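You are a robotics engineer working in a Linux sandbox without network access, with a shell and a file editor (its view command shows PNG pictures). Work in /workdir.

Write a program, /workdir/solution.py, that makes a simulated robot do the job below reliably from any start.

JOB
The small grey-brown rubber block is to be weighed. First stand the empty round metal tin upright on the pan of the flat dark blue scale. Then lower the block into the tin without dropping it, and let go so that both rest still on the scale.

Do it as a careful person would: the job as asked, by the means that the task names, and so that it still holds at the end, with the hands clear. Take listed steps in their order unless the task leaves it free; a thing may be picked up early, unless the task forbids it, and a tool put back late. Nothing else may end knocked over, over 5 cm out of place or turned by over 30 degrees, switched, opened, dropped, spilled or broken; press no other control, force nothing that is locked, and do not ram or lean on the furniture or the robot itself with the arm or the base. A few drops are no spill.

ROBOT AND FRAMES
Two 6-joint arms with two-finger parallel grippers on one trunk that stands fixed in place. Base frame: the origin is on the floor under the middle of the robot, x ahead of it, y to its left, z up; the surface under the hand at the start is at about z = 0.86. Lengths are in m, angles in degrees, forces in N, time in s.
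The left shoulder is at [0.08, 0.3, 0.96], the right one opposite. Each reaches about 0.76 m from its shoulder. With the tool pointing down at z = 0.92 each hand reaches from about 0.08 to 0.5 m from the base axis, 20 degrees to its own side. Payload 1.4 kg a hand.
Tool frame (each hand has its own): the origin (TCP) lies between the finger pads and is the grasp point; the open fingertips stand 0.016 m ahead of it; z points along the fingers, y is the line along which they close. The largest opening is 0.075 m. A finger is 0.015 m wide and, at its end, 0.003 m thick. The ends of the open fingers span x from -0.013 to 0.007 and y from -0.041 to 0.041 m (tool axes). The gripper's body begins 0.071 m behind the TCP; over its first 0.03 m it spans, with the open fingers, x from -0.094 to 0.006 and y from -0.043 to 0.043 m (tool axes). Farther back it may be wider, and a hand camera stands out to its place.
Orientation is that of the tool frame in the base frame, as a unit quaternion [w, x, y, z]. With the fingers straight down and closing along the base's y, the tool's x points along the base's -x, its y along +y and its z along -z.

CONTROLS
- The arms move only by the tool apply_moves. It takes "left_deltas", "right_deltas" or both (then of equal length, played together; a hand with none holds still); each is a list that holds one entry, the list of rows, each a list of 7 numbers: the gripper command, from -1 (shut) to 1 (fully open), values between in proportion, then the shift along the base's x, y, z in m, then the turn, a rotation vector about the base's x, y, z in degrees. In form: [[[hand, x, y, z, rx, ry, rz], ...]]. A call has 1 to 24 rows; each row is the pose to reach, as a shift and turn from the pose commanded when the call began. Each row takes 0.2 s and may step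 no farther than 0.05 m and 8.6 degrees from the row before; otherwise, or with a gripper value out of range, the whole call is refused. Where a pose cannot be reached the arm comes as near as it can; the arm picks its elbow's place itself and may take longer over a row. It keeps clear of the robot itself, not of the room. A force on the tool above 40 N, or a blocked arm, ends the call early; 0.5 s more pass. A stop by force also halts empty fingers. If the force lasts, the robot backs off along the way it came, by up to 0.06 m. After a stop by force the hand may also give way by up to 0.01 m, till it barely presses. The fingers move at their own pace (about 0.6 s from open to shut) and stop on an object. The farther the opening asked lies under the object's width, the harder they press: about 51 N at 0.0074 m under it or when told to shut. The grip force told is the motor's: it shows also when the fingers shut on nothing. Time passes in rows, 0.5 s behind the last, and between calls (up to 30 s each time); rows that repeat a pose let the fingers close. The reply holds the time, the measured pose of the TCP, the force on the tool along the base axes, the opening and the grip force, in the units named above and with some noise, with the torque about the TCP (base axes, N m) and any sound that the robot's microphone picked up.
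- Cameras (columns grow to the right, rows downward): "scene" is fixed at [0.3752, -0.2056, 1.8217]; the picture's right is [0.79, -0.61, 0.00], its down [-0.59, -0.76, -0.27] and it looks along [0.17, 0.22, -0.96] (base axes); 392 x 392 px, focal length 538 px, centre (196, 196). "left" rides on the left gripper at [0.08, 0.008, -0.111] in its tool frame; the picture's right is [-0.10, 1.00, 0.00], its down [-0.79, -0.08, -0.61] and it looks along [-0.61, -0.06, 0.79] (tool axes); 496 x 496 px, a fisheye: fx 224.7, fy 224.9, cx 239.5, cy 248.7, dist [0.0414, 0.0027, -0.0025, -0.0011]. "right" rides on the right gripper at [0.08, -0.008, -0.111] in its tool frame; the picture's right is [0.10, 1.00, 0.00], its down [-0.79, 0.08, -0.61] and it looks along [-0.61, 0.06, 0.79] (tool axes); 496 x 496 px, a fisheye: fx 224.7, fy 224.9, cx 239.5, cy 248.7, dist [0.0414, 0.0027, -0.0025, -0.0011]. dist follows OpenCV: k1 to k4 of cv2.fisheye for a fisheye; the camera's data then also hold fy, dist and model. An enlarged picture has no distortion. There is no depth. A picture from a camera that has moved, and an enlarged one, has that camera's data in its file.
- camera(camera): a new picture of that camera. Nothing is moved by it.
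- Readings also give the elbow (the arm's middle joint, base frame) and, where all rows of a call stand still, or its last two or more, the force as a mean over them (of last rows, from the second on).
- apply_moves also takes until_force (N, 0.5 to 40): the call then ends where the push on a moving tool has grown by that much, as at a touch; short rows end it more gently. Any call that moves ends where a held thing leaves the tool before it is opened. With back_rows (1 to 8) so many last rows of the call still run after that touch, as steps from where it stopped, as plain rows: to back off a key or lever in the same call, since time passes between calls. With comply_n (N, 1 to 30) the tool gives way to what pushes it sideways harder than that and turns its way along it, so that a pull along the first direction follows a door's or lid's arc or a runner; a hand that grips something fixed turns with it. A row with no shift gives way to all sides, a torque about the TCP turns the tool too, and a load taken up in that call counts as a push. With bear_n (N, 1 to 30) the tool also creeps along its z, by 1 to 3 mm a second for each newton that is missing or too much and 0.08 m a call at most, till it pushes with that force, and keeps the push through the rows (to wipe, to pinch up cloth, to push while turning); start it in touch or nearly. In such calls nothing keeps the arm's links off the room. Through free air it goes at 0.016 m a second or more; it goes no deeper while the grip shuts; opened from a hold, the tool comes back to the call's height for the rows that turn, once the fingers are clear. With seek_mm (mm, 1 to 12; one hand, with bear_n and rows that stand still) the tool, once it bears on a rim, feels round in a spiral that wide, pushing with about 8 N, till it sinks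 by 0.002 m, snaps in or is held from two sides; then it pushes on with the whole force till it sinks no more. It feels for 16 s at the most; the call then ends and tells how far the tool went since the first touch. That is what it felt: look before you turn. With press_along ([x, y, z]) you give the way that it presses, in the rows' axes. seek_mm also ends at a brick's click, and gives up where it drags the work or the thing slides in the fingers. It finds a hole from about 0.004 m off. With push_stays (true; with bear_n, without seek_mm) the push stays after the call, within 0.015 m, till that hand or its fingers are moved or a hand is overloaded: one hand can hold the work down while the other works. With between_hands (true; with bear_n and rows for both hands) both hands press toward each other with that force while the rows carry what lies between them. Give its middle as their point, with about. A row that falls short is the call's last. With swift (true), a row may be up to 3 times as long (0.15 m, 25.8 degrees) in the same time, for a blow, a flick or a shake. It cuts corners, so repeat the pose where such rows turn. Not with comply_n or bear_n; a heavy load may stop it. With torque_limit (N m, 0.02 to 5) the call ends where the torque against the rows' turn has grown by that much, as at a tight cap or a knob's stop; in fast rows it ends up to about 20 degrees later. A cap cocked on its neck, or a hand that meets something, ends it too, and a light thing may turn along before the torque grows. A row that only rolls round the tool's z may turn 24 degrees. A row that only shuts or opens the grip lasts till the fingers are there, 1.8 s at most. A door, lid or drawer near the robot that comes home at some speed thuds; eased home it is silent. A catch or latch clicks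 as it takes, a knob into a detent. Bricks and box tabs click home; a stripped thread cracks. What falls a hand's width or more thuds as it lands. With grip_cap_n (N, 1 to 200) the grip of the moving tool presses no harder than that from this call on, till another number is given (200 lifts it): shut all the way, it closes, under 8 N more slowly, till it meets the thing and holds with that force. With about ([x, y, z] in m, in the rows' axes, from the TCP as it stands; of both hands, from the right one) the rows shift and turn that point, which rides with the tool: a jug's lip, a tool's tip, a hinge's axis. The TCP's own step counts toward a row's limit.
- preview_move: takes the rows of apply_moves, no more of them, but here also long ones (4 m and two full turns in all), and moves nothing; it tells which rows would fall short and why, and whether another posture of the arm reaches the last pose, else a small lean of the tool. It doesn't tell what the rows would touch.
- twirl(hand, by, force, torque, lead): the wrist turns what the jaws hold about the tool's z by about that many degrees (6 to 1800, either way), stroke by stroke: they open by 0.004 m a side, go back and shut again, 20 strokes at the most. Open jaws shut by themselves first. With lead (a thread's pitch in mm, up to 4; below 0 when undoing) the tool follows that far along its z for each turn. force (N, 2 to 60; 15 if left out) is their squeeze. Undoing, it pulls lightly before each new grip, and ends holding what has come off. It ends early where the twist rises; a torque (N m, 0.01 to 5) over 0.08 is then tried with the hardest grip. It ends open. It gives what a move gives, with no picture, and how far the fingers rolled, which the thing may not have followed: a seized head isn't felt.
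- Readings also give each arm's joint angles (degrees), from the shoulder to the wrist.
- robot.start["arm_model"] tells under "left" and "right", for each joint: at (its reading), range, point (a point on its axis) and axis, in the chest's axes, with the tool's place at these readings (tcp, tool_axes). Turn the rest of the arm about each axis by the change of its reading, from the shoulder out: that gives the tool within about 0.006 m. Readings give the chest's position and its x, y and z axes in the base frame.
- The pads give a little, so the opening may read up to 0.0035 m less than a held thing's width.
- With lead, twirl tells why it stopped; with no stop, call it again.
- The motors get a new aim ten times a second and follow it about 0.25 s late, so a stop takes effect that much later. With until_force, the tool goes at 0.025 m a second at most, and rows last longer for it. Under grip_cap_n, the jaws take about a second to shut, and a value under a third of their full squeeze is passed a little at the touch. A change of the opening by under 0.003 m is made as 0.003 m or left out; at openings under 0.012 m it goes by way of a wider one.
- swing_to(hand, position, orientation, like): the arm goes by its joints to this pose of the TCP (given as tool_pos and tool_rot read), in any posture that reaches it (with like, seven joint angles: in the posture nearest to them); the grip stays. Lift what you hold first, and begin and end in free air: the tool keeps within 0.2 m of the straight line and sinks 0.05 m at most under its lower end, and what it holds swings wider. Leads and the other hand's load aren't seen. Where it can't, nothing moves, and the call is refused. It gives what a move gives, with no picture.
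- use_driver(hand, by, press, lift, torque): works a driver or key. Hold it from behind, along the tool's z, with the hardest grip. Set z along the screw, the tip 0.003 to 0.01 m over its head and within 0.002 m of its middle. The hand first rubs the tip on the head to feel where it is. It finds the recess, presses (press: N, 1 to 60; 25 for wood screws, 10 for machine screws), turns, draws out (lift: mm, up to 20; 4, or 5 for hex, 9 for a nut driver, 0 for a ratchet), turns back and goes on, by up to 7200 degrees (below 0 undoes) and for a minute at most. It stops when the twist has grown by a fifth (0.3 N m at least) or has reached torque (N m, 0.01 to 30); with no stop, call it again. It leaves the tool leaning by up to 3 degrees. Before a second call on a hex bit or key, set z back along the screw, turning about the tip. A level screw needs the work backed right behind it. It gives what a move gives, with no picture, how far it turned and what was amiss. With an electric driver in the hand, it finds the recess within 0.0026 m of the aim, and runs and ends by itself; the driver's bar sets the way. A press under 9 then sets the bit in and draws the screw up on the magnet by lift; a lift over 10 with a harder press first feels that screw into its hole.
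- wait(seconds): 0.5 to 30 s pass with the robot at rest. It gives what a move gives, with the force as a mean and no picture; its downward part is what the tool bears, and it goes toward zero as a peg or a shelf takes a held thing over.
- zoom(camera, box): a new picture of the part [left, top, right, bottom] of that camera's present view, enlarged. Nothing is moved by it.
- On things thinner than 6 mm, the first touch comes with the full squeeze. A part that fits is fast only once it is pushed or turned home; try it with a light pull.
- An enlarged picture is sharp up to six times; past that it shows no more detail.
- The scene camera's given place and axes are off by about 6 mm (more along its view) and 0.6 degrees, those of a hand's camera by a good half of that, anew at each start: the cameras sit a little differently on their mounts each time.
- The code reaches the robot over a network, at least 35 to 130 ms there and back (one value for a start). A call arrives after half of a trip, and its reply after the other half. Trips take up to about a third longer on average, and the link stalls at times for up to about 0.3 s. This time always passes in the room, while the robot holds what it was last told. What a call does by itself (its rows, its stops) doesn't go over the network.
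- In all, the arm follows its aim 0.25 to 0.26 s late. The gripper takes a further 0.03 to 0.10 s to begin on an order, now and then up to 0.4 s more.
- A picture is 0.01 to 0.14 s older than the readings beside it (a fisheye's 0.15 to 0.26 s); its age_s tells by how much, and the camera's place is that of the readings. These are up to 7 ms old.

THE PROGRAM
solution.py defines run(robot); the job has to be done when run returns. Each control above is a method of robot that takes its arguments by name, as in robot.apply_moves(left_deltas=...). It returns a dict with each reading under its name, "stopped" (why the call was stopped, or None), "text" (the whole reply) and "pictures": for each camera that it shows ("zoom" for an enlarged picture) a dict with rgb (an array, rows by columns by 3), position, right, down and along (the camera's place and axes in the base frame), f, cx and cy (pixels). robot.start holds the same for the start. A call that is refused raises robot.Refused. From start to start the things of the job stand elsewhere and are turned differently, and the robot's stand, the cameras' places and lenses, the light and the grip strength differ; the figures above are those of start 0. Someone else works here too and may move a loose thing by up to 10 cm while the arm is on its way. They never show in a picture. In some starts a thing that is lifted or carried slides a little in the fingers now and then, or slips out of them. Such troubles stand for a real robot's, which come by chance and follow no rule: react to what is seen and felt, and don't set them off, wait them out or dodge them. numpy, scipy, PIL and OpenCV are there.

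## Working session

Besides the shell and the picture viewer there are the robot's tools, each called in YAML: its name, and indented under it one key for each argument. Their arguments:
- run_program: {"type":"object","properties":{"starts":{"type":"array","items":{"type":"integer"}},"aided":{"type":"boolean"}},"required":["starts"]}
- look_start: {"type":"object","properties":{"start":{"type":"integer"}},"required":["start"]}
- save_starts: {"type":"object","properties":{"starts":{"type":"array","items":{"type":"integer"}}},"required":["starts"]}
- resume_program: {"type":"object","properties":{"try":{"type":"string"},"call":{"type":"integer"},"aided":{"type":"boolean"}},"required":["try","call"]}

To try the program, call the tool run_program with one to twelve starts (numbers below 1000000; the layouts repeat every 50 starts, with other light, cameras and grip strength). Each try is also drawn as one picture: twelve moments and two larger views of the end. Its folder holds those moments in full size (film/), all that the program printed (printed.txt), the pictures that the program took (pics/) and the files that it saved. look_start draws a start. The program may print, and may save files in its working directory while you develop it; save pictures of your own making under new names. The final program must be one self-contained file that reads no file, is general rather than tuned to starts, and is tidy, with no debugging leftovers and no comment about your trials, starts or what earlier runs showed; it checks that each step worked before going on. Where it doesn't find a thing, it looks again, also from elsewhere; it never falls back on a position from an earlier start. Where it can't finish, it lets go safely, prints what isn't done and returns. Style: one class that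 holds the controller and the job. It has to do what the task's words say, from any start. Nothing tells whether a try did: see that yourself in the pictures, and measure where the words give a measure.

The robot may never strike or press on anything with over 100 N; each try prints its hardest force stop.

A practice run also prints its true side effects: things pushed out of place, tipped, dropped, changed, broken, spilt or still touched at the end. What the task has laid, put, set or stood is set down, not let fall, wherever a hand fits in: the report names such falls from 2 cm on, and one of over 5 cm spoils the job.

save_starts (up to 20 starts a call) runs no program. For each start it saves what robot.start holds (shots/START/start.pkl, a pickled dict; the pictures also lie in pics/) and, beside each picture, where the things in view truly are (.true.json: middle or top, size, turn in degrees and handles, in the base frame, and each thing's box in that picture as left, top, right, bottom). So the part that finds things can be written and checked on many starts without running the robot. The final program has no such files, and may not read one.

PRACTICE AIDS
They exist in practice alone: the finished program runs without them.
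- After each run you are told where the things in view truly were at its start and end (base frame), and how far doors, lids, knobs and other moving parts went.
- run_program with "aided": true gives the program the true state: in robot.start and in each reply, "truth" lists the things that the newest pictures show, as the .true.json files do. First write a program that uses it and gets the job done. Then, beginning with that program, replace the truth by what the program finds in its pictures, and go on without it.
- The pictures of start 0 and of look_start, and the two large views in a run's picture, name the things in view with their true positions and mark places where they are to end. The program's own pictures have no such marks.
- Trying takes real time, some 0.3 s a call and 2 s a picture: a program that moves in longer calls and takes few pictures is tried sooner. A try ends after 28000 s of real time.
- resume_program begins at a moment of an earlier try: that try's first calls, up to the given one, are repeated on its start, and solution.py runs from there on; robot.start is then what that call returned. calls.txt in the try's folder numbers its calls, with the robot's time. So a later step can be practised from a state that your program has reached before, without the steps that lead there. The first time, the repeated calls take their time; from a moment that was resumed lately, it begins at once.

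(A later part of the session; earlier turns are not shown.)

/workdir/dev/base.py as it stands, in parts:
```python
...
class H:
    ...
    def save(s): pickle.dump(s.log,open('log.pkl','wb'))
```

run_program:
  starts: [35,36,37,38,39,40,41,42,43,44,45,46]

```text
start 35: the program ran to its end; ended at 135 s after 90 calls; force stops 0; side effects: none; picture: runs/022_start35/film.png
truly, at the start (base frame, m): tack tin middle [0.691, -0.119, 0.885], turned -86.0 degrees; bench scale pan top [0.598, 0.081, 0.882], turned -90.0 degrees; crepe rubber block middle [0.454, -0.181, 0.871], turned -110.0 degrees; tissue sheet middle [0.54, -0.51, 0.86], its own corners [[0.678, -0.653, 0.86], [0.662, -0.353, 0.86], [0.402, -0.367, 0.86], [0.418, -0.667, 0.86]], 100% lying open; bench scale middle [0.58, 0.081, 0.871], turned -90.0 degrees; bench scale tare button middle [0.479, 0.003, 0.883], slid to -0.0 (shut 0.0, open 0.002); inspection ticket middle [0.79, -0.25, 0.86], turned -89.0 degrees; inspection ticket middle [0.79, -0.36, 0.86], turned -87.0 degrees; inspection ticket middle [0.79, -0.47, 0.86], turned -89.0 degrees
truly, at the end (base frame, m): tack tin middle [0.588, 0.082, 0.907], turned -67.0 degrees; bench scale pan top [0.598, 0.081, 0.882], turned -90.0 degrees; crepe rubber block middle [0.588, 0.082, 0.897], turned 155.0 degrees; tissue sheet middle [0.54, -0.51, 0.86], its own corners [[0.678, -0.653, 0.86], [0.662, -0.353, 0.86], [0.402, -0.367, 0.86], [0.418, -0.667, 0.86]], 100% lying open
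truly, parts that move: bench scale tare button slides from 0 (shut) to 2 (open) mm: -0 at the start, -0 to -0 on the way, -0 at the end; detector switch turns from 0 (shut) to 90 (open) degrees: 0 at the start, 0 to 0 on the way, 0 at the end
The tin stands on the pan, with the block in it.

start 36: the program ran to its end; ended at 122 s after 74 calls; force stops 0; side effects: none; picture: runs/022_start36/film.png
truly, at the start (base frame, m): tack tin middle [0.594, -0.022, 0.885], turned 97.0 degrees; bench scale pan top [0.548, 0.248, 0.882], turned -90.0 degrees; crepe rubber block middle [0.474, 0.036, 0.871], turned 127.0 degrees; bench scale tare button middle [0.429, 0.17, 0.883], slid to -0.0 (shut 0.0, open 0.002); tissue sheet middle [0.49, -0.46, 0.86], its own corners [[0.628, -0.603, 0.86], [0.612, -0.303, 0.86], [0.352, -0.317, 0.86], [0.368, -0.617, 0.86]], 100% lying open; bench scale middle [0.53, 0.248, 0.871], turned -90.0 degrees; inspection ticket middle [0.74, -0.31, 0.86], turned -87.0 degrees; inspection ticket middle [0.74, -0.2, 0.86], turned -89.0 degrees; inspection ticket middle [0.74, -0.42, 0.86], turned -89.0 degrees
truly, at the end (base frame, m): tack tin middle [0.554, 0.248, 0.907], turned 132.0 degrees; bench scale pan top [0.548, 0.248, 0.882], turned -90.0 degrees; crepe rubber block middle [0.553, 0.248, 0.897], turned 174.0 degrees; tissue sheet middle [0.49, -0.46, 0.86], its own corners [[0.628, -0.603, 0.86], [0.612, -0.303, 0.86], [0.352, -0.317, 0.86], [0.368, -0.617, 0.86]], 100% lying open; bench scale tare button middle [0.429, 0.17, 0.883], slid to -0.0 (shut 0.0, open 0.002); bench scale middle [0.53, 0.248, 0.871], turned -90.0 degrees
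truly, parts that move: bench scale tare button slides from 0 (shut) to 2 (open) mm: -0 at the start, -0 to -0 on the way, -0 at the end
Setback: the tin is not where it was
The tin stands on the pan, with the block in it.

start 37: the program ran to its end; ended at 98 s after 63 calls; force stops 0; side effects: none; picture: runs/022_start37/film.png
truly, at the start (base frame, m): tack tin middle [0.591, -0.176, 0.885], turned 84.0 degrees; bench scale pan top [0.459, 0.1, 0.882], turned -90.0 degrees; crepe rubber block middle [0.347, -0.212, 0.871], turned 75.0 degrees; tissue sheet middle [0.49, -0.46, 0.86], its own corners [[0.628, -0.603, 0.86], [0.612, -0.303, 0.86], [0.352, -0.317, 0.86], [0.368, -0.617, 0.86]], 100% lying open; bench scale middle [0.441, 0.1, 0.871], turned -90.0 degrees; bench scale tare button middle [0.34, 0.022, 0.883], slid to -0.0 (shut 0.0, open 0.002); inspection ticket middle [0.74, -0.31, 0.86], turned -87.0 degrees; inspection ticket middle [0.74, -0.2, 0.86], turned -89.0 degrees; inspection ticket middle [0.74, -0.42, 0.86], turned -89.0 degrees; ink pad middle [0.761, 0.07, 0.868], turned -90.0 degrees; rubber stamp middle [0.761, -0.05, 0.899], turned -95.0 degrees
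truly, at the end (base frame, m): tack tin middle [0.442, 0.089, 0.907], turned 125.0 degrees; bench scale pan top [0.459, 0.1, 0.882], turned -90.0 degrees; crepe rubber block middle [0.442, 0.089, 0.897], turned 45.0 degrees; tissue sheet middle [0.49, -0.46, 0.86], its own corners [[0.628, -0.603, 0.86], [0.612, -0.303, 0.86], [0.352, -0.317, 0.86], [0.368, -0.617, 0.86]], 100% lying open; bench scale middle [0.441, 0.1, 0.871], turned -90.0 degrees
truly, parts that move: bench scale tare button slides from 0 (shut) to 2 (open) mm: -0 at the start, -0 to -0 on the way, -0 at the end; detector switch turns from 0 (shut) to 90 (open) degrees: 0 at the start, 0 to 0 on the way, 0 at the end
The tin stands on the pan, with the block in it.

start 38: the program ran to its end; ended at 146 s after 93 calls; force stops 0; side effects: none; picture: runs/022_start38/film.png
truly, at the start (base frame, m): tack tin middle [0.541, -0.104, 0.885], turned 7.0 degrees; bench scale pan top [0.548, 0.11, 0.882], turned -90.0 degrees; crepe rubber block middle [0.353, -0.122, 0.871], turned 47.0 degrees; tissue sheet middle [0.49, -0.41, 0.86], its own corners [[0.628, -0.553, 0.86], [0.612, -0.253, 0.86], [0.352, -0.267, 0.86], [0.368, -0.567, 0.86]], 100% lying open; bench scale middle [0.53, 0.11, 0.871], turned -90.0 degrees; bench scale tare button middle [0.429, 0.032, 0.883], slid to -0.0 (shut 0.0, open 0.002); inspection ticket middle [0.74, -0.26, 0.86], turned -87.0 degrees; inspection ticket middle [0.74, -0.37, 0.86], turned -89.0 degrees; inspection ticket middle [0.74, -0.15, 0.86], turned -89.0 degrees
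truly, at the end (base frame, m): tack tin middle [0.545, 0.11, 0.907], turned 26.0 degrees; bench scale pan top [0.548, 0.11, 0.882], turned -90.0 degrees; crepe rubber block middle [0.545, 0.11, 0.897], turned -21.0 degrees; tissue sheet middle [0.49, -0.41, 0.86], its own corners [[0.628, -0.553, 0.86], [0.612, -0.253, 0.86], [0.352, -0.267, 0.86], [0.368, -0.567, 0.86]], 100% lying open
truly, parts that move: bench scale tare button slides from 0 (shut) to 2 (open) mm: -0 at the start, -0 to -0 on the way, -0 at the end; detector switch turns from 0 (shut) to 90 (open) degrees: 0 at the start, 0 to 0 on the way, 0 at the end
The tin stands on the pan, with the block in it.

start 39: the program ran to its end; ended at 138 s after 94 calls; force stops 0; side effects: none; picture: runs/022_start39/film.png
truly, at the start (base frame, m): tack tin middle [0.604, -0.13, 0.885], turned -13.0 degrees; bench scale pan top [0.648, 0.141, 0.882], turned -90.0 degrees; crepe rubber block middle [0.438, -0.014, 0.871], turned 11.0 degrees; bench scale tare button middle [0.529, 0.063, 0.883], slid to -0.0 (shut 0.0, open 0.002); bench scale middle [0.63, 0.141, 0.871], turned -90.0 degrees; tissue sheet middle [0.59, -0.51, 0.86], its own corners [[0.728, -0.653, 0.86], [0.712, -0.353, 0.86], [0.452, -0.367, 0.86], [0.468, -0.667, 0.86]], 100% lying open; inspection ticket middle [0.84, -0.25, 0.86], turned -89.0 degrees; inspection ticket middle [0.84, -0.36, 0.86], turned -87.0 degrees
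truly, at the end (base frame, m): tack tin middle [0.618, 0.154, 0.907], turned 48.0 degrees; bench scale pan top [0.648, 0.141, 0.882], turned -90.0 degrees; crepe rubber block middle [0.618, 0.154, 0.897], turned -14.0 degrees; tissue sheet middle [0.59, -0.51, 0.86], its own corners [[0.728, -0.653, 0.86], [0.712, -0.353, 0.86], [0.452, -0.367, 0.86], [0.468, -0.667, 0.86]], 100% lying open
truly, parts that move: bench scale tare button slides from 0 (shut) to 2 (open) mm: -0 at the start, -0 to -0 on the way, -0 at the end; detector switch turns from 0 (shut) to 90 (open) degrees: 0 at the start, 0 to 0 on the way, 0 at the end
The tin stands on the pan, with the block in it.

start 40: the program ran to its end; ended at 107 s after 70 calls; force stops 0; side effects: none; picture: runs/022_start40/film.png
truly, at the start (base frame, m): tack tin middle [0.675, -0.077, 0.885], turned -8.0 degrees; bench scale pan top [0.548, 0.125, 0.882], turned -90.0 degrees; crepe rubber block middle [0.433, -0.089, 0.871], turned 141.0 degrees; bench scale middle [0.53, 0.125, 0.871], turned -90.0 degrees; tissue sheet middle [0.49, -0.51, 0.86], its own corners [[0.628, -0.653, 0.86], [0.612, -0.353, 0.86], [0.352, -0.367, 0.86], [0.368, -0.667, 0.86]], 100% lying open; bench scale tare button middle [0.429, 0.047, 0.883], slid to -0.0 (shut 0.0, open 0.002); inspection ticket middle [0.74, -0.25, 0.86], turned -89.0 degrees; inspection ticket middle [0.74, -0.36, 0.86], turned -87.0 degrees; inspection ticket middle [0.74, -0.47, 0.86], turned -89.0 degrees
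truly, at the end (base frame, m): tack tin middle [0.547, 0.128, 0.907], turned 23.0 degrees; bench scale pan top [0.548, 0.125, 0.882], turned -90.0 degrees; crepe rubber block middle [0.547, 0.128, 0.897], turned 160.0 degrees; tissue sheet middle [0.49, -0.51, 0.86], its own corners [[0.628, -0.653, 0.86], [0.612, -0.353, 0.86], [0.352, -0.367, 0.86], [0.368, -0.667, 0.86]], 100% lying open
truly, parts that move: bench scale tare button slides from 0 (shut) to 2 (open) mm: -0 at the start, -0 to -0 on the way, -0 at the end; detector switch turns from 0 (shut) to 90 (open) degrees: 0 at the start, 0 to 0 on the way, 0 at the end
The tin stands on the pan, with the block in it.

start 41: the program ran to its end; ended at 145 s after 99 calls; force stops 0; side effects: none; picture: runs/022_start41/film.png
truly, at the start (base frame, m): tack tin middle [0.634, -0.241, 0.885], turned 89.0 degrees; bench scale pan top [0.554, 0.1, 0.882], turned -90.0 degrees; crepe rubber block middle [0.468, -0.217, 0.871], turned 103.0 degrees; tissue sheet middle [0.54, -0.46, 0.86], its own corners [[0.678, -0.603, 0.86], [0.662, -0.303, 0.86], [0.402, -0.317, 0.86], [0.418, -0.617, 0.86]], 100% lying open; bench scale middle [0.536, 0.1, 0.871], turned -90.0 degrees; bench scale tare button middle [0.435, 0.022, 0.883], slid to -0.0 (shut 0.0, open 0.002); inspection ticket middle [0.79, -0.31, 0.86], turned -87.0 degrees; inspection ticket middle [0.79, -0.2, 0.86], turned -89.0 degrees; inspection ticket middle [0.79, -0.42, 0.86], turned -89.0 degrees
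truly, at the end (base frame, m): tack tin middle [0.556, 0.104, 0.907], turned 109.0 degrees; bench scale pan top [0.554, 0.1, 0.882], turned -90.0 degrees; crepe rubber block middle [0.556, 0.104, 0.897], turned 159.0 degrees; tissue sheet middle [0.54, -0.46, 0.86], its own corners [[0.678, -0.603, 0.86], [0.662, -0.303, 0.86], [0.402, -0.317, 0.86], [0.418, -0.617, 0.86]], 100% lying open
truly, parts that move: bench scale tare button slides from 0 (shut) to 2 (open) mm: -0 at the start, -0 to -0 on the way, -0 at the end; detector switch turns from 0 (shut) to 90 (open) degrees: 0 at the start, 0 to 0 on the way, 0 at the end
The tin stands on the pan, with the block in it.

start 42: the program ran to its end; ended at 151 s after 99 calls; force stops 0; side effects: none; picture: runs/022_start42/film.png
truly, at the start (base frame, m): tack tin middle [0.57, -0.154, 0.885], turned 51.0 degrees; bench scale pan top [0.516, 0.1, 0.882], turned -90.0 degrees; crepe rubber block middle [0.437, -0.147, 0.871], turned 102.0 degrees; tissue sheet middle [0.49, -0.46, 0.86], its own corners [[0.628, -0.603, 0.86], [0.612, -0.303, 0.86], [0.352, -0.317, 0.86], [0.368, -0.617, 0.86]], 100% lying open; bench scale middle [0.498, 0.1, 0.871], turned -90.0 degrees; bench scale tare button middle [0.397, 0.022, 0.883], slid to -0.0 (shut 0.0, open 0.002); inspection ticket middle [0.74, -0.31, 0.86], turned -87.0 degrees; inspection ticket middle [0.74, -0.2, 0.86], turned -89.0 degrees; inspection ticket middle [0.74, -0.42, 0.86], turned -89.0 degrees
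truly, at the end (base frame, m): tack tin middle [0.515, 0.102, 0.907], turned 71.0 degrees; bench scale pan top [0.516, 0.1, 0.882], turned -90.0 degrees; crepe rubber block middle [0.515, 0.102, 0.897], turned 154.0 degrees; tissue sheet middle [0.49, -0.46, 0.86], its own corners [[0.628, -0.603, 0.86], [0.612, -0.303, 0.86], [0.352, -0.317, 0.86], [0.368, -0.617, 0.86]], 100% lying open
truly, parts that move: bench scale tare button slides from 0 (shut) to 2 (open) mm: -0 at the start, -0 to -0 on the way, -0 at the end; detector switch turns from 0 (shut) to 90 (open) degrees: 0 at the start, 0 to 0 on the way, 0 at the end
The tin stands on the pan, with the block in it.

start 43: the program ran to its end; ended at 187 s after 124 calls; force stops 0; side effects: none; picture: runs/022_start43/film.png
truly, at the start (base frame, m): tack tin middle [0.678, -0.099, 0.885], turned 108.0 degrees; bench scale pan top [0.598, 0.246, 0.882], turned -90.0 degrees; crepe rubber block middle [0.481, -0.064, 0.871], turned 9.0 degrees; bench scale tare button middle [0.479, 0.168, 0.883], slid to -0.0 (shut 0.0, open 0.002); bench scale middle [0.58, 0.246, 0.871], turned -90.0 degrees; tissue sheet middle [0.54, -0.46, 0.86], its own corners [[0.678, -0.603, 0.86], [0.662, -0.303, 0.86], [0.402, -0.317, 0.86], [0.418, -0.617, 0.86]], 100% lying open; inspection ticket middle [0.79, -0.31, 0.86], turned -87.0 degrees; inspection ticket middle [0.79, -0.2, 0.86], turned -89.0 degrees; inspection ticket middle [0.79, -0.42, 0.86], turned -89.0 degrees
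truly, at the end (base frame, m): tack tin middle [0.603, 0.247, 0.907], turned 140.0 degrees; bench scale pan top [0.598, 0.246, 0.882], turned -90.0 degrees; crepe rubber block middle [0.603, 0.246, 0.897], turned -5.0 degrees; tissue sheet middle [0.54, -0.46, 0.86], its own corners [[0.678, -0.603, 0.86], [0.662, -0.303, 0.86], [0.402, -0.317, 0.86], [0.418, -0.617, 0.86]], 100% lying open; bench scale tare button middle [0.479, 0.168, 0.883], slid to -0.0 (shut 0.0, open 0.002); bench scale middle [0.58, 0.246, 0.871], turned -90.0 degrees
truly, parts that move: bench scale tare button slides from 0 (shut) to 2 (open) mm: -0 at the start, -0 to -0 on the way, -0 at the end; detector switch turns from 0 (shut) to 90 (open) degrees: 0 at the start, 0 to 0 on the way, 0 at the end
Setback: the tin is not where it was
The tin stands on the pan, with the block in it.

start 44: the program ran to its end; ended at 163 s after 102 calls; force stops 0; side effects: none; picture: runs/022_start44/film.png
truly, at the start (base frame, m): tack tin middle [0.673, -0.048, 0.885], turned -174.0 degrees; bench scale pan top [0.598, 0.182, 0.882], turned -90.0 degrees; crepe rubber block middle [0.429, -0.101, 0.871], turned 1.0 degrees; tissue sheet middle [0.54, -0.41, 0.86], its own corners [[0.678, -0.553, 0.86], [0.662, -0.253, 0.86], [0.402, -0.267, 0.86], [0.418, -0.567, 0.86]], 100% lying open; bench scale tare button middle [0.479, 0.104, 0.883], slid to -0.0 (shut 0.0, open 0.002); bench scale middle [0.58, 0.182, 0.871], turned -90.0 degrees; inspection ticket middle [0.79, -0.26, 0.86], turned -87.0 degrees; inspection ticket middle [0.79, -0.37, 0.86], turned -89.0 degrees; inspection ticket middle [0.79, -0.15, 0.86], turned -89.0 degrees
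truly, at the end (base frame, m): tack tin middle [0.603, 0.186, 0.907], turned 164.0 degrees; bench scale pan top [0.598, 0.182, 0.882], turned -90.0 degrees; crepe rubber block middle [0.603, 0.187, 0.897], turned -11.0 degrees; tissue sheet middle [0.54, -0.41, 0.86], its own corners [[0.678, -0.553, 0.86], [0.662, -0.253, 0.86], [0.402, -0.267, 0.86], [0.418, -0.567, 0.86]], 100% lying open; bench scale tare button middle [0.479, 0.104, 0.883], slid to -0.0 (shut 0.0, open 0.002)
truly, parts that move: bench scale tare button slides from 0 (shut) to 2 (open) mm: -0 at the start, -0 to -0 on the way, -0 at the end
Setback: the block is not where it was
The tin stands on the pan, with the block in it.

start 45: the program ran to its end; ended at 111 s after 75 calls; force stops 0; side effects: none; picture: runs/022_start45/film.png
truly, at the start (base frame, m): tack tin middle [0.612, -0.095, 0.885], turned 51.0 degrees; bench scale pan top [0.548, 0.194, 0.882], turned -90.0 degrees; crepe rubber block middle [0.427, -0.014, 0.871], turned -89.0 degrees; bench scale tare button middle [0.429, 0.116, 0.883], slid to -0.0 (shut 0.0, open 0.002); tissue sheet middle [0.49, -0.51, 0.86], its own corners [[0.628, -0.653, 0.86], [0.612, -0.353, 0.86], [0.352, -0.367, 0.86], [0.368, -0.667, 0.86]], 100% lying open; bench scale middle [0.53, 0.194, 0.871], turned -90.0 degrees; inspection ticket middle [0.74, -0.25, 0.86], turned -89.0 degrees; inspection ticket middle [0.74, -0.36, 0.86], turned -87.0 degrees; inspection ticket middle [0.74, -0.47, 0.86], turned -89.0 degrees
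truly, at the end (base frame, m): tack tin middle [0.553, 0.196, 0.907], turned 105.0 degrees; bench scale pan top [0.548, 0.194, 0.882], turned -90.0 degrees; crepe rubber block middle [0.553, 0.196, 0.897], turned -11.0 degrees; tissue sheet middle [0.49, -0.51, 0.86], its own corners [[0.628, -0.653, 0.86], [0.612, -0.353, 0.86], [0.352, -0.367, 0.86], [0.368, -0.667, 0.86]], 100% lying open; bench scale middle [0.53, 0.194, 0.871], turned -90.0 degrees; bench scale tare button middle [0.429, 0.116, 0.883], slid to -0.0 (shut 0.0, open 0.002)
truly, parts that move: bench scale tare button slides from 0 (shut) to 2 (open) mm: -0 at the start, -0 to -0 on the way, -0 at the end; detector switch turns from 0 (shut) to 90 (open) degrees: 0 at the start, 0 to 0 on the way, 0 at the end
The tin stands on the pan, with the block in it.

start 46: the program ran to its end; ended at 105 s after 66 calls; force stops 0; side effects: none; picture: runs/022_start46/film.png
truly, at the start (base frame, m): tack tin middle [0.631, -0.199, 0.885], turned -73.0 degrees; bench scale pan top [0.648, 0.034, 0.882], turned -90.0 degrees; crepe rubber block middle [0.456, -0.151, 0.871], turned 152.0 degrees; tissue sheet middle [0.59, -0.46, 0.86], its own corners [[0.728, -0.603, 0.86], [0.712, -0.303, 0.86], [0.452, -0.317, 0.86], [0.468, -0.617, 0.86]], 100% lying open; bench scale tare button middle [0.529, -0.044, 0.883], slid to -0.0 (shut 0.0, open 0.002); bench scale middle [0.63, 0.034, 0.871], turned -90.0 degrees; inspection ticket middle [0.84, -0.31, 0.86], turned -87.0 degrees
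truly, at the end (base frame, m): tack tin middle [0.627, 0.053, 0.907], turned -70.0 degrees; bench scale pan top [0.648, 0.034, 0.882], turned -90.0 degrees; crepe rubber block middle [0.627, 0.053, 0.897], turned 158.0 degrees; tissue sheet middle [0.59, -0.46, 0.86], its own corners [[0.728, -0.603, 0.86], [0.712, -0.303, 0.86], [0.452, -0.317, 0.86], [0.468, -0.617, 0.86]], 100% lying open
truly, parts that move: bench scale tare button slides from 0 (shut) to 2 (open) mm: -0 at the start, -0 to -0 on the way, -0 at the end; detector switch turns from 0 (shut) to 90 (open) degrees: 0 at the start, 0 to 0 on the way, 0 at the end
The tin stands on the pan, with the block in it.
```

```bash
cd /workdir && ls runs/022_start35 runs/022_start35/film && python - <<'E'
from PIL import Image, ImageDraw
import glob
ims=[]
for s in range(35,47):
    f=sorted(glob.glob(f'runs/022_start{s}/film/*'))
    im=Image.open(f'runs/022_start{s}/film.png').convert('RGB').crop((120,600,520,1000))
    ImageDraw.Draw(im).text((5,5),str(s),fill=(255,0,0)); ims.append(im)
W=Image.new('RGB',(1600,1200))
for i,im in enumerate(ims): W.paste(im,(400*(i%4),400*(i//4)))
W.save('ends022.png')
E
```

```text
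runs/022_start35:
calls.txt
film
film.png
pics
printed.txt
solution.py

runs/022_start35/film:
00_0s.png
01_6s.png
02_25s.png
03_36s.png
04_47s.png
05_61s.png
06_75s.png
07_94s.png
08_101s.png
09_114s.png
10_135s.png
11_135s.png
```

View /workdir/ends022.png

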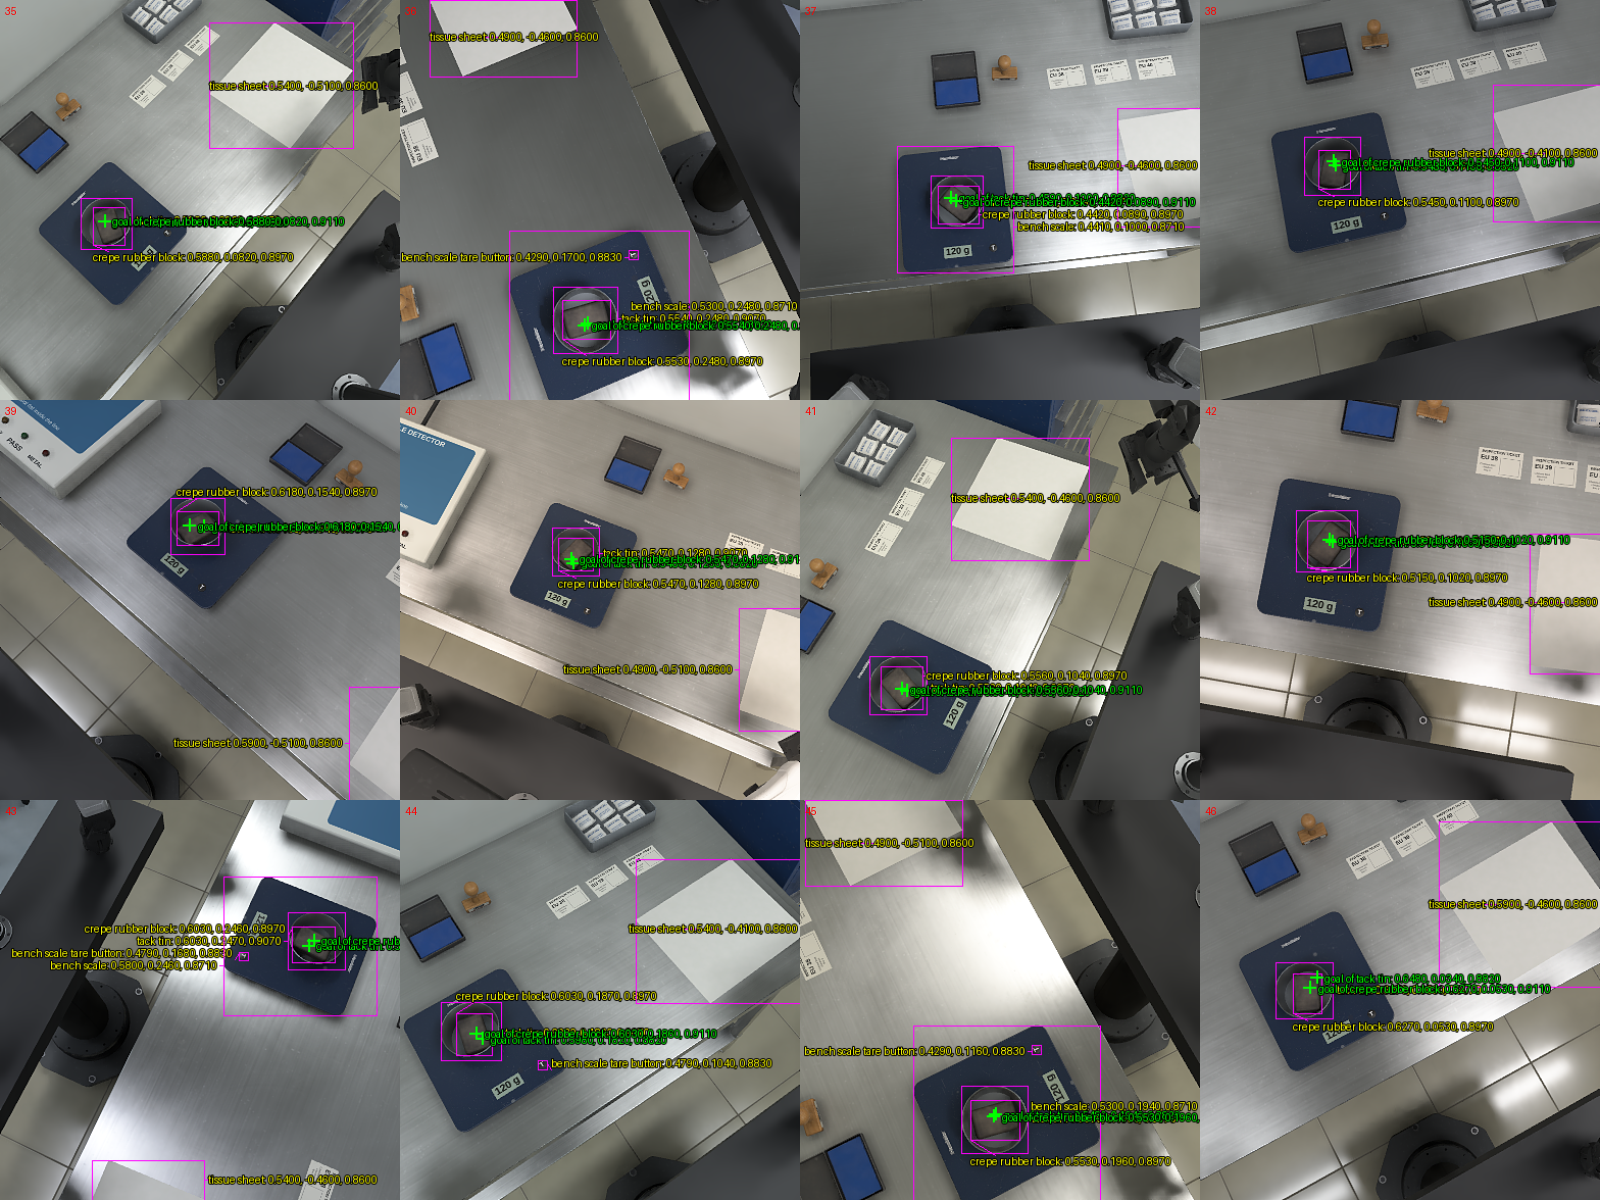

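View /workdir/runs/022_start43/film.png

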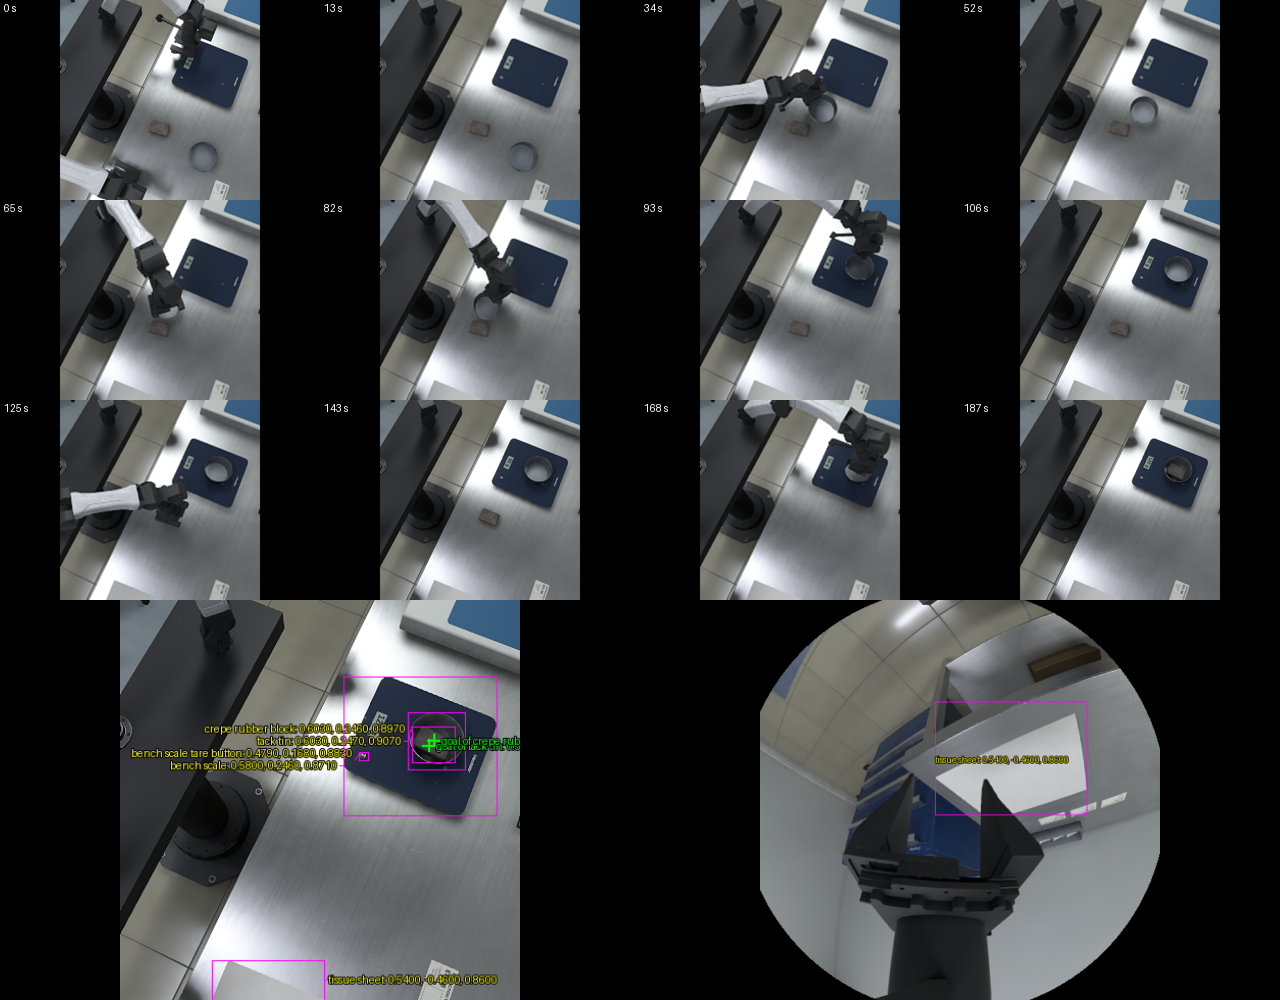

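run_program:
  starts: [47,48,49]

```text
start 47: the program ran to its end; ended at 176 s after 115 calls; force stops 0; side effects: none; picture: runs/023_start47/film.png
truly, at the start (base frame, m): tack tin middle [0.703, -0.127, 0.885], turned 18.0 degrees; bench scale pan top [0.648, 0.173, 0.882], turned -90.0 degrees; crepe rubber block middle [0.538, -0.11, 0.871], turned 13.0 degrees; bench scale tare button middle [0.529, 0.095, 0.883], slid to -0.0 (shut 0.0, open 0.002); tissue sheet middle [0.59, -0.46, 0.86], its own corners [[0.728, -0.603, 0.86], [0.712, -0.303, 0.86], [0.452, -0.317, 0.86], [0.468, -0.617, 0.86]], 100% lying open; bench scale middle [0.63, 0.173, 0.871], turned -90.0 degrees; inspection ticket middle [0.84, -0.31, 0.86], turned -87.0 degrees
truly, at the end (base frame, m): tack tin middle [0.651, 0.174, 0.907], turned 68.0 degrees; bench scale pan top [0.648, 0.173, 0.882], turned -90.0 degrees; crepe rubber block middle [0.651, 0.174, 0.897], turned -14.0 degrees; tissue sheet middle [0.59, -0.46, 0.86], its own corners [[0.728, -0.603, 0.86], [0.712, -0.303, 0.86], [0.452, -0.317, 0.86], [0.468, -0.617, 0.86]], 100% lying open
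truly, parts that move: bench scale tare button slides from 0 (shut) to 2 (open) mm: -0 at the start, -0 to -0 on the way, -0 at the end; detector switch turns from 0 (shut) to 90 (open) degrees: 0 at the start, 0 to 0 on the way, 0 at the end
The tin stands on the pan, with the block in it.

start 48: the program ran to its end; ended at 101 s after 67 calls; force stops 0; side effects: none; picture: runs/023_start48/film.png
truly, at the start (base frame, m): tack tin middle [0.513, -0.216, 0.885], turned 89.0 degrees; bench scale pan top [0.471, 0.1, 0.882], turned -90.0 degrees; crepe rubber block middle [0.483, -0.087, 0.871], turned -42.0 degrees; tissue sheet middle [0.49, -0.46, 0.86], its own corners [[0.628, -0.603, 0.86], [0.612, -0.303, 0.86], [0.352, -0.317, 0.86], [0.368, -0.617, 0.86]], 100% lying open; bench scale middle [0.453, 0.1, 0.871], turned -90.0 degrees; bench scale tare button middle [0.352, 0.022, 0.883], slid to -0.0 (shut 0.0, open 0.002); inspection ticket middle [0.74, -0.31, 0.86], turned -87.0 degrees; inspection ticket middle [0.74, -0.2, 0.86], turned -89.0 degrees; inspection ticket middle [0.74, -0.42, 0.86], turned -89.0 degrees; ink pad middle [0.773, 0.07, 0.868], turned -90.0 degrees
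truly, at the end (base frame, m): tack tin middle [0.475, 0.104, 0.907], turned 119.0 degrees; bench scale pan top [0.471, 0.1, 0.882], turned -90.0 degrees; crepe rubber block middle [0.475, 0.104, 0.897], turned -25.0 degrees; tissue sheet middle [0.49, -0.46, 0.86], its own corners [[0.628, -0.603, 0.86], [0.612, -0.303, 0.86], [0.352, -0.317, 0.86], [0.368, -0.617, 0.86]], 100% lying open; bench scale middle [0.453, 0.1, 0.871], turned -90.0 degrees
truly, parts that move: bench scale tare button slides from 0 (shut) to 2 (open) mm: -0 at the start, -0 to -0 on the way, -0 at the end; detector switch turns from 0 (shut) to 90 (open) degrees: 0 at the start, 0 to 0 on the way, 0 at the end
The tin stands on the pan, with the block in it.

start 49: the program ran to its end; ended at 104 s after 65 calls; force stops 0; side effects: none; picture: runs/023_start49/film.png
truly, at the start (base frame, m): tack tin middle [0.606, -0.211, 0.885], turned -148.0 degrees; bench scale pan top [0.548, 0.039, 0.882], turned -90.0 degrees; crepe rubber block middle [0.406, -0.189, 0.871], turned -110.0 degrees; tissue sheet middle [0.49, -0.46, 0.86], its own corners [[0.628, -0.603, 0.86], [0.612, -0.303, 0.86], [0.352, -0.317, 0.86], [0.368, -0.617, 0.86]], 100% lying open; bench scale tare button middle [0.429, -0.039, 0.883], slid to -0.0 (shut 0.0, open 0.002); bench scale middle [0.53, 0.039, 0.871], turned -90.0 degrees; inspection ticket middle [0.74, -0.31, 0.86], turned -87.0 degrees; inspection ticket middle [0.74, -0.2, 0.86], turned -89.0 degrees; inspection ticket middle [0.74, -0.42, 0.86], turned -89.0 degrees
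truly, at the end (base frame, m): tack tin middle [0.524, 0.031, 0.907], turned -120.0 degrees; bench scale pan top [0.548, 0.039, 0.882], turned -90.0 degrees; crepe rubber block middle [0.524, 0.031, 0.897], turned -150.0 degrees; tissue sheet middle [0.49, -0.46, 0.86], its own corners [[0.628, -0.603, 0.86], [0.612, -0.303, 0.86], [0.352, -0.317, 0.86], [0.368, -0.617, 0.86]], 100% lying open
truly, parts that move: bench scale tare button slides from 0 (shut) to 2 (open) mm: -0 at the start, -0 to -0 on the way, -0 at the end; detector switch turns from 0 (shut) to 90 (open) degrees: 0 at the start, 0 to 0 on the way, 0 at the end
The tin stands on the pan, with the block in it.
```

```bash
cd /workdir && python - <<'E'
from PIL import Image, ImageDraw
import glob
W=Image.new('RGB',(1500,500))
for i,s in enumerate((47,48,49)):
    f=sorted(glob.glob(f'runs/023_start{s}/film/*'))[-1]
    im=Image.open(f).convert('RGB').resize((500,500),Image.LANCZOS)
    ImageDraw.Draw(im).text((5,5),str(s),fill=(255,0,0)); W.paste(im,(500*i,0))
W.save('ends023.png')
E
for s in 36 43 44; do echo == $s; ls runs/022_start$s/pics | grep png | tr '\n' ' '; echo; done; sed -n 1,50p runs/022_start43/calls.txt | cut -c1-160
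```

```text
== 36
000_left.png 000_right.png 000_scene.png 004_scene.png 006_zoom.png 007_left.png 011_zoom.png 012_right.png 016_left.png 022_scene.png 025_left.png 027_left.png 035_left.png 038_left.png 054_scene.png 057_left.png 059_left.png 066_left.png 069_left.png 073_left.png 092_scene.png 
== 43
000_left.png 000_right.png 000_scene.png 004_scene.png 006_zoom.png 007_left.png 011_zoom.png 012_right.png 015_right.png 017_right.png 024_right.png 027_right.png 042_scene.png 045_left.png 047_left.png 052_scene.png 055_left.png 058_left.png 067_left.png 069_left.png 083_scene.png 086_right.png 088_right.png 095_right.png 097_right.png 114_scene.png 116_left.png 119_left.png 128_left.png 130_left.png 131_left.png 149_scene.png 
== 44
000_left.png 000_right.png 000_scene.png 004_scene.png 007_zoom.png 008_left.png 012_zoom.png 013_right.png 017_left.png 020_left.png 027_left.png 030_left.png 046_scene.png 049_left.png 051_left.png 056_scene.png 059_right.png 061_right.png 068_right.png 071_right.png 087_scene.png 090_left.png 092_left.png 100_left.png 103_left.png 106_left.png 126_scene.png 
1 2.8 s apply_moves
2 5.6 s apply_moves
3 5.6 s camera
4 9.9 s apply_moves
5 9.9 s zoom
6 10.2 s camera
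7 13.4 s apply_moves
8 17.6 s apply_moves
9 17.7 s zoom
10 17.9 s camera
11 22.0 s apply_moves
12 22.0 s camera
13 23.7 s apply_moves
14 23.8 s camera
15 25.2 s apply_moves
16 26.3 s apply_moves
17 27.5 s apply_moves
18 28.7 s apply_moves
19 30.5 s apply_moves
20 30.6 s camera
21 33.5 s apply_moves
22 33.6 s camera
23 35.0 s apply_moves
24 36.2 s apply_moves
25 37.4 s apply_moves
26 38.6 s apply_moves
27 39.7 s apply_moves
28 40.9 s apply_moves
29 42.1 s apply_moves
30 43.2 s apply_moves
31 44.8 s apply_moves
32 47.0 s apply_moves
33 51.7 s apply_moves
34 51.7 s camera
35 59.0 s apply_moves
36 59.1 s camera
37 60.7 s apply_moves
38 60.8 s camera
39 62.4 s apply_moves
40 64.5 s apply_moves
41 68.5 s apply_moves
42 68.6 s camera
43 76.1 s apply_moves
44 76.2 s camera
45 78.0 s apply_moves
46 79.2 s apply_moves
47 79.3 s camera
48 80.6 s apply_moves
49 81.8 s apply_moves
50 83.0 s apply_moves
```

View /workdir/ends023.png

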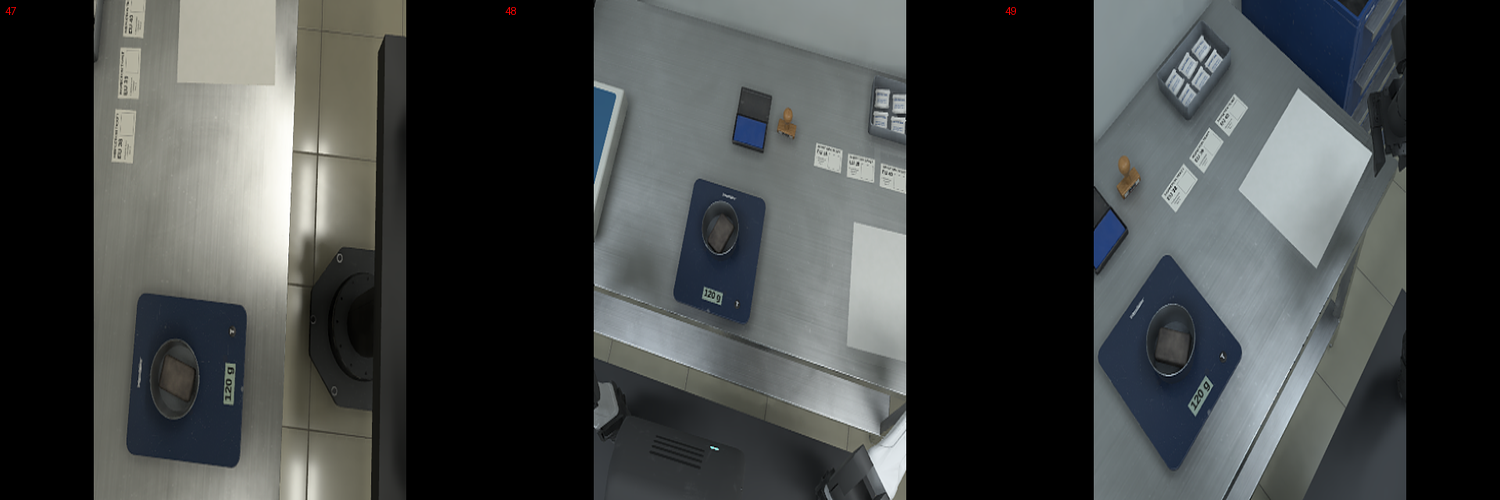

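```bash
cd /workdir && python - <<'E'
from PIL import Image, ImageDraw
rows={36:['004_scene','016_left','016_left','022_scene'],43:['042_scene','045_left','047_left','052_scene'],44:['046_scene','049_left','051_left','056_scene']}
W=Image.new('RGB',(1600,1200))
for j,(s,fs) in enumerate(rows.items()):
  for i,f in enumerate(fs):
    im=Image.open(f'runs/022_start{s}/pics/{f}.png').convert('RGB').resize((400,400),Image.LANCZOS)
    ImageDraw.Draw(im).text((5,5),f'{s} {f}',fill=(255,0,0)); W.paste(im,(400*i,400*j))
W.save('setbacks022.png')
E
```

```text
(no output)
```

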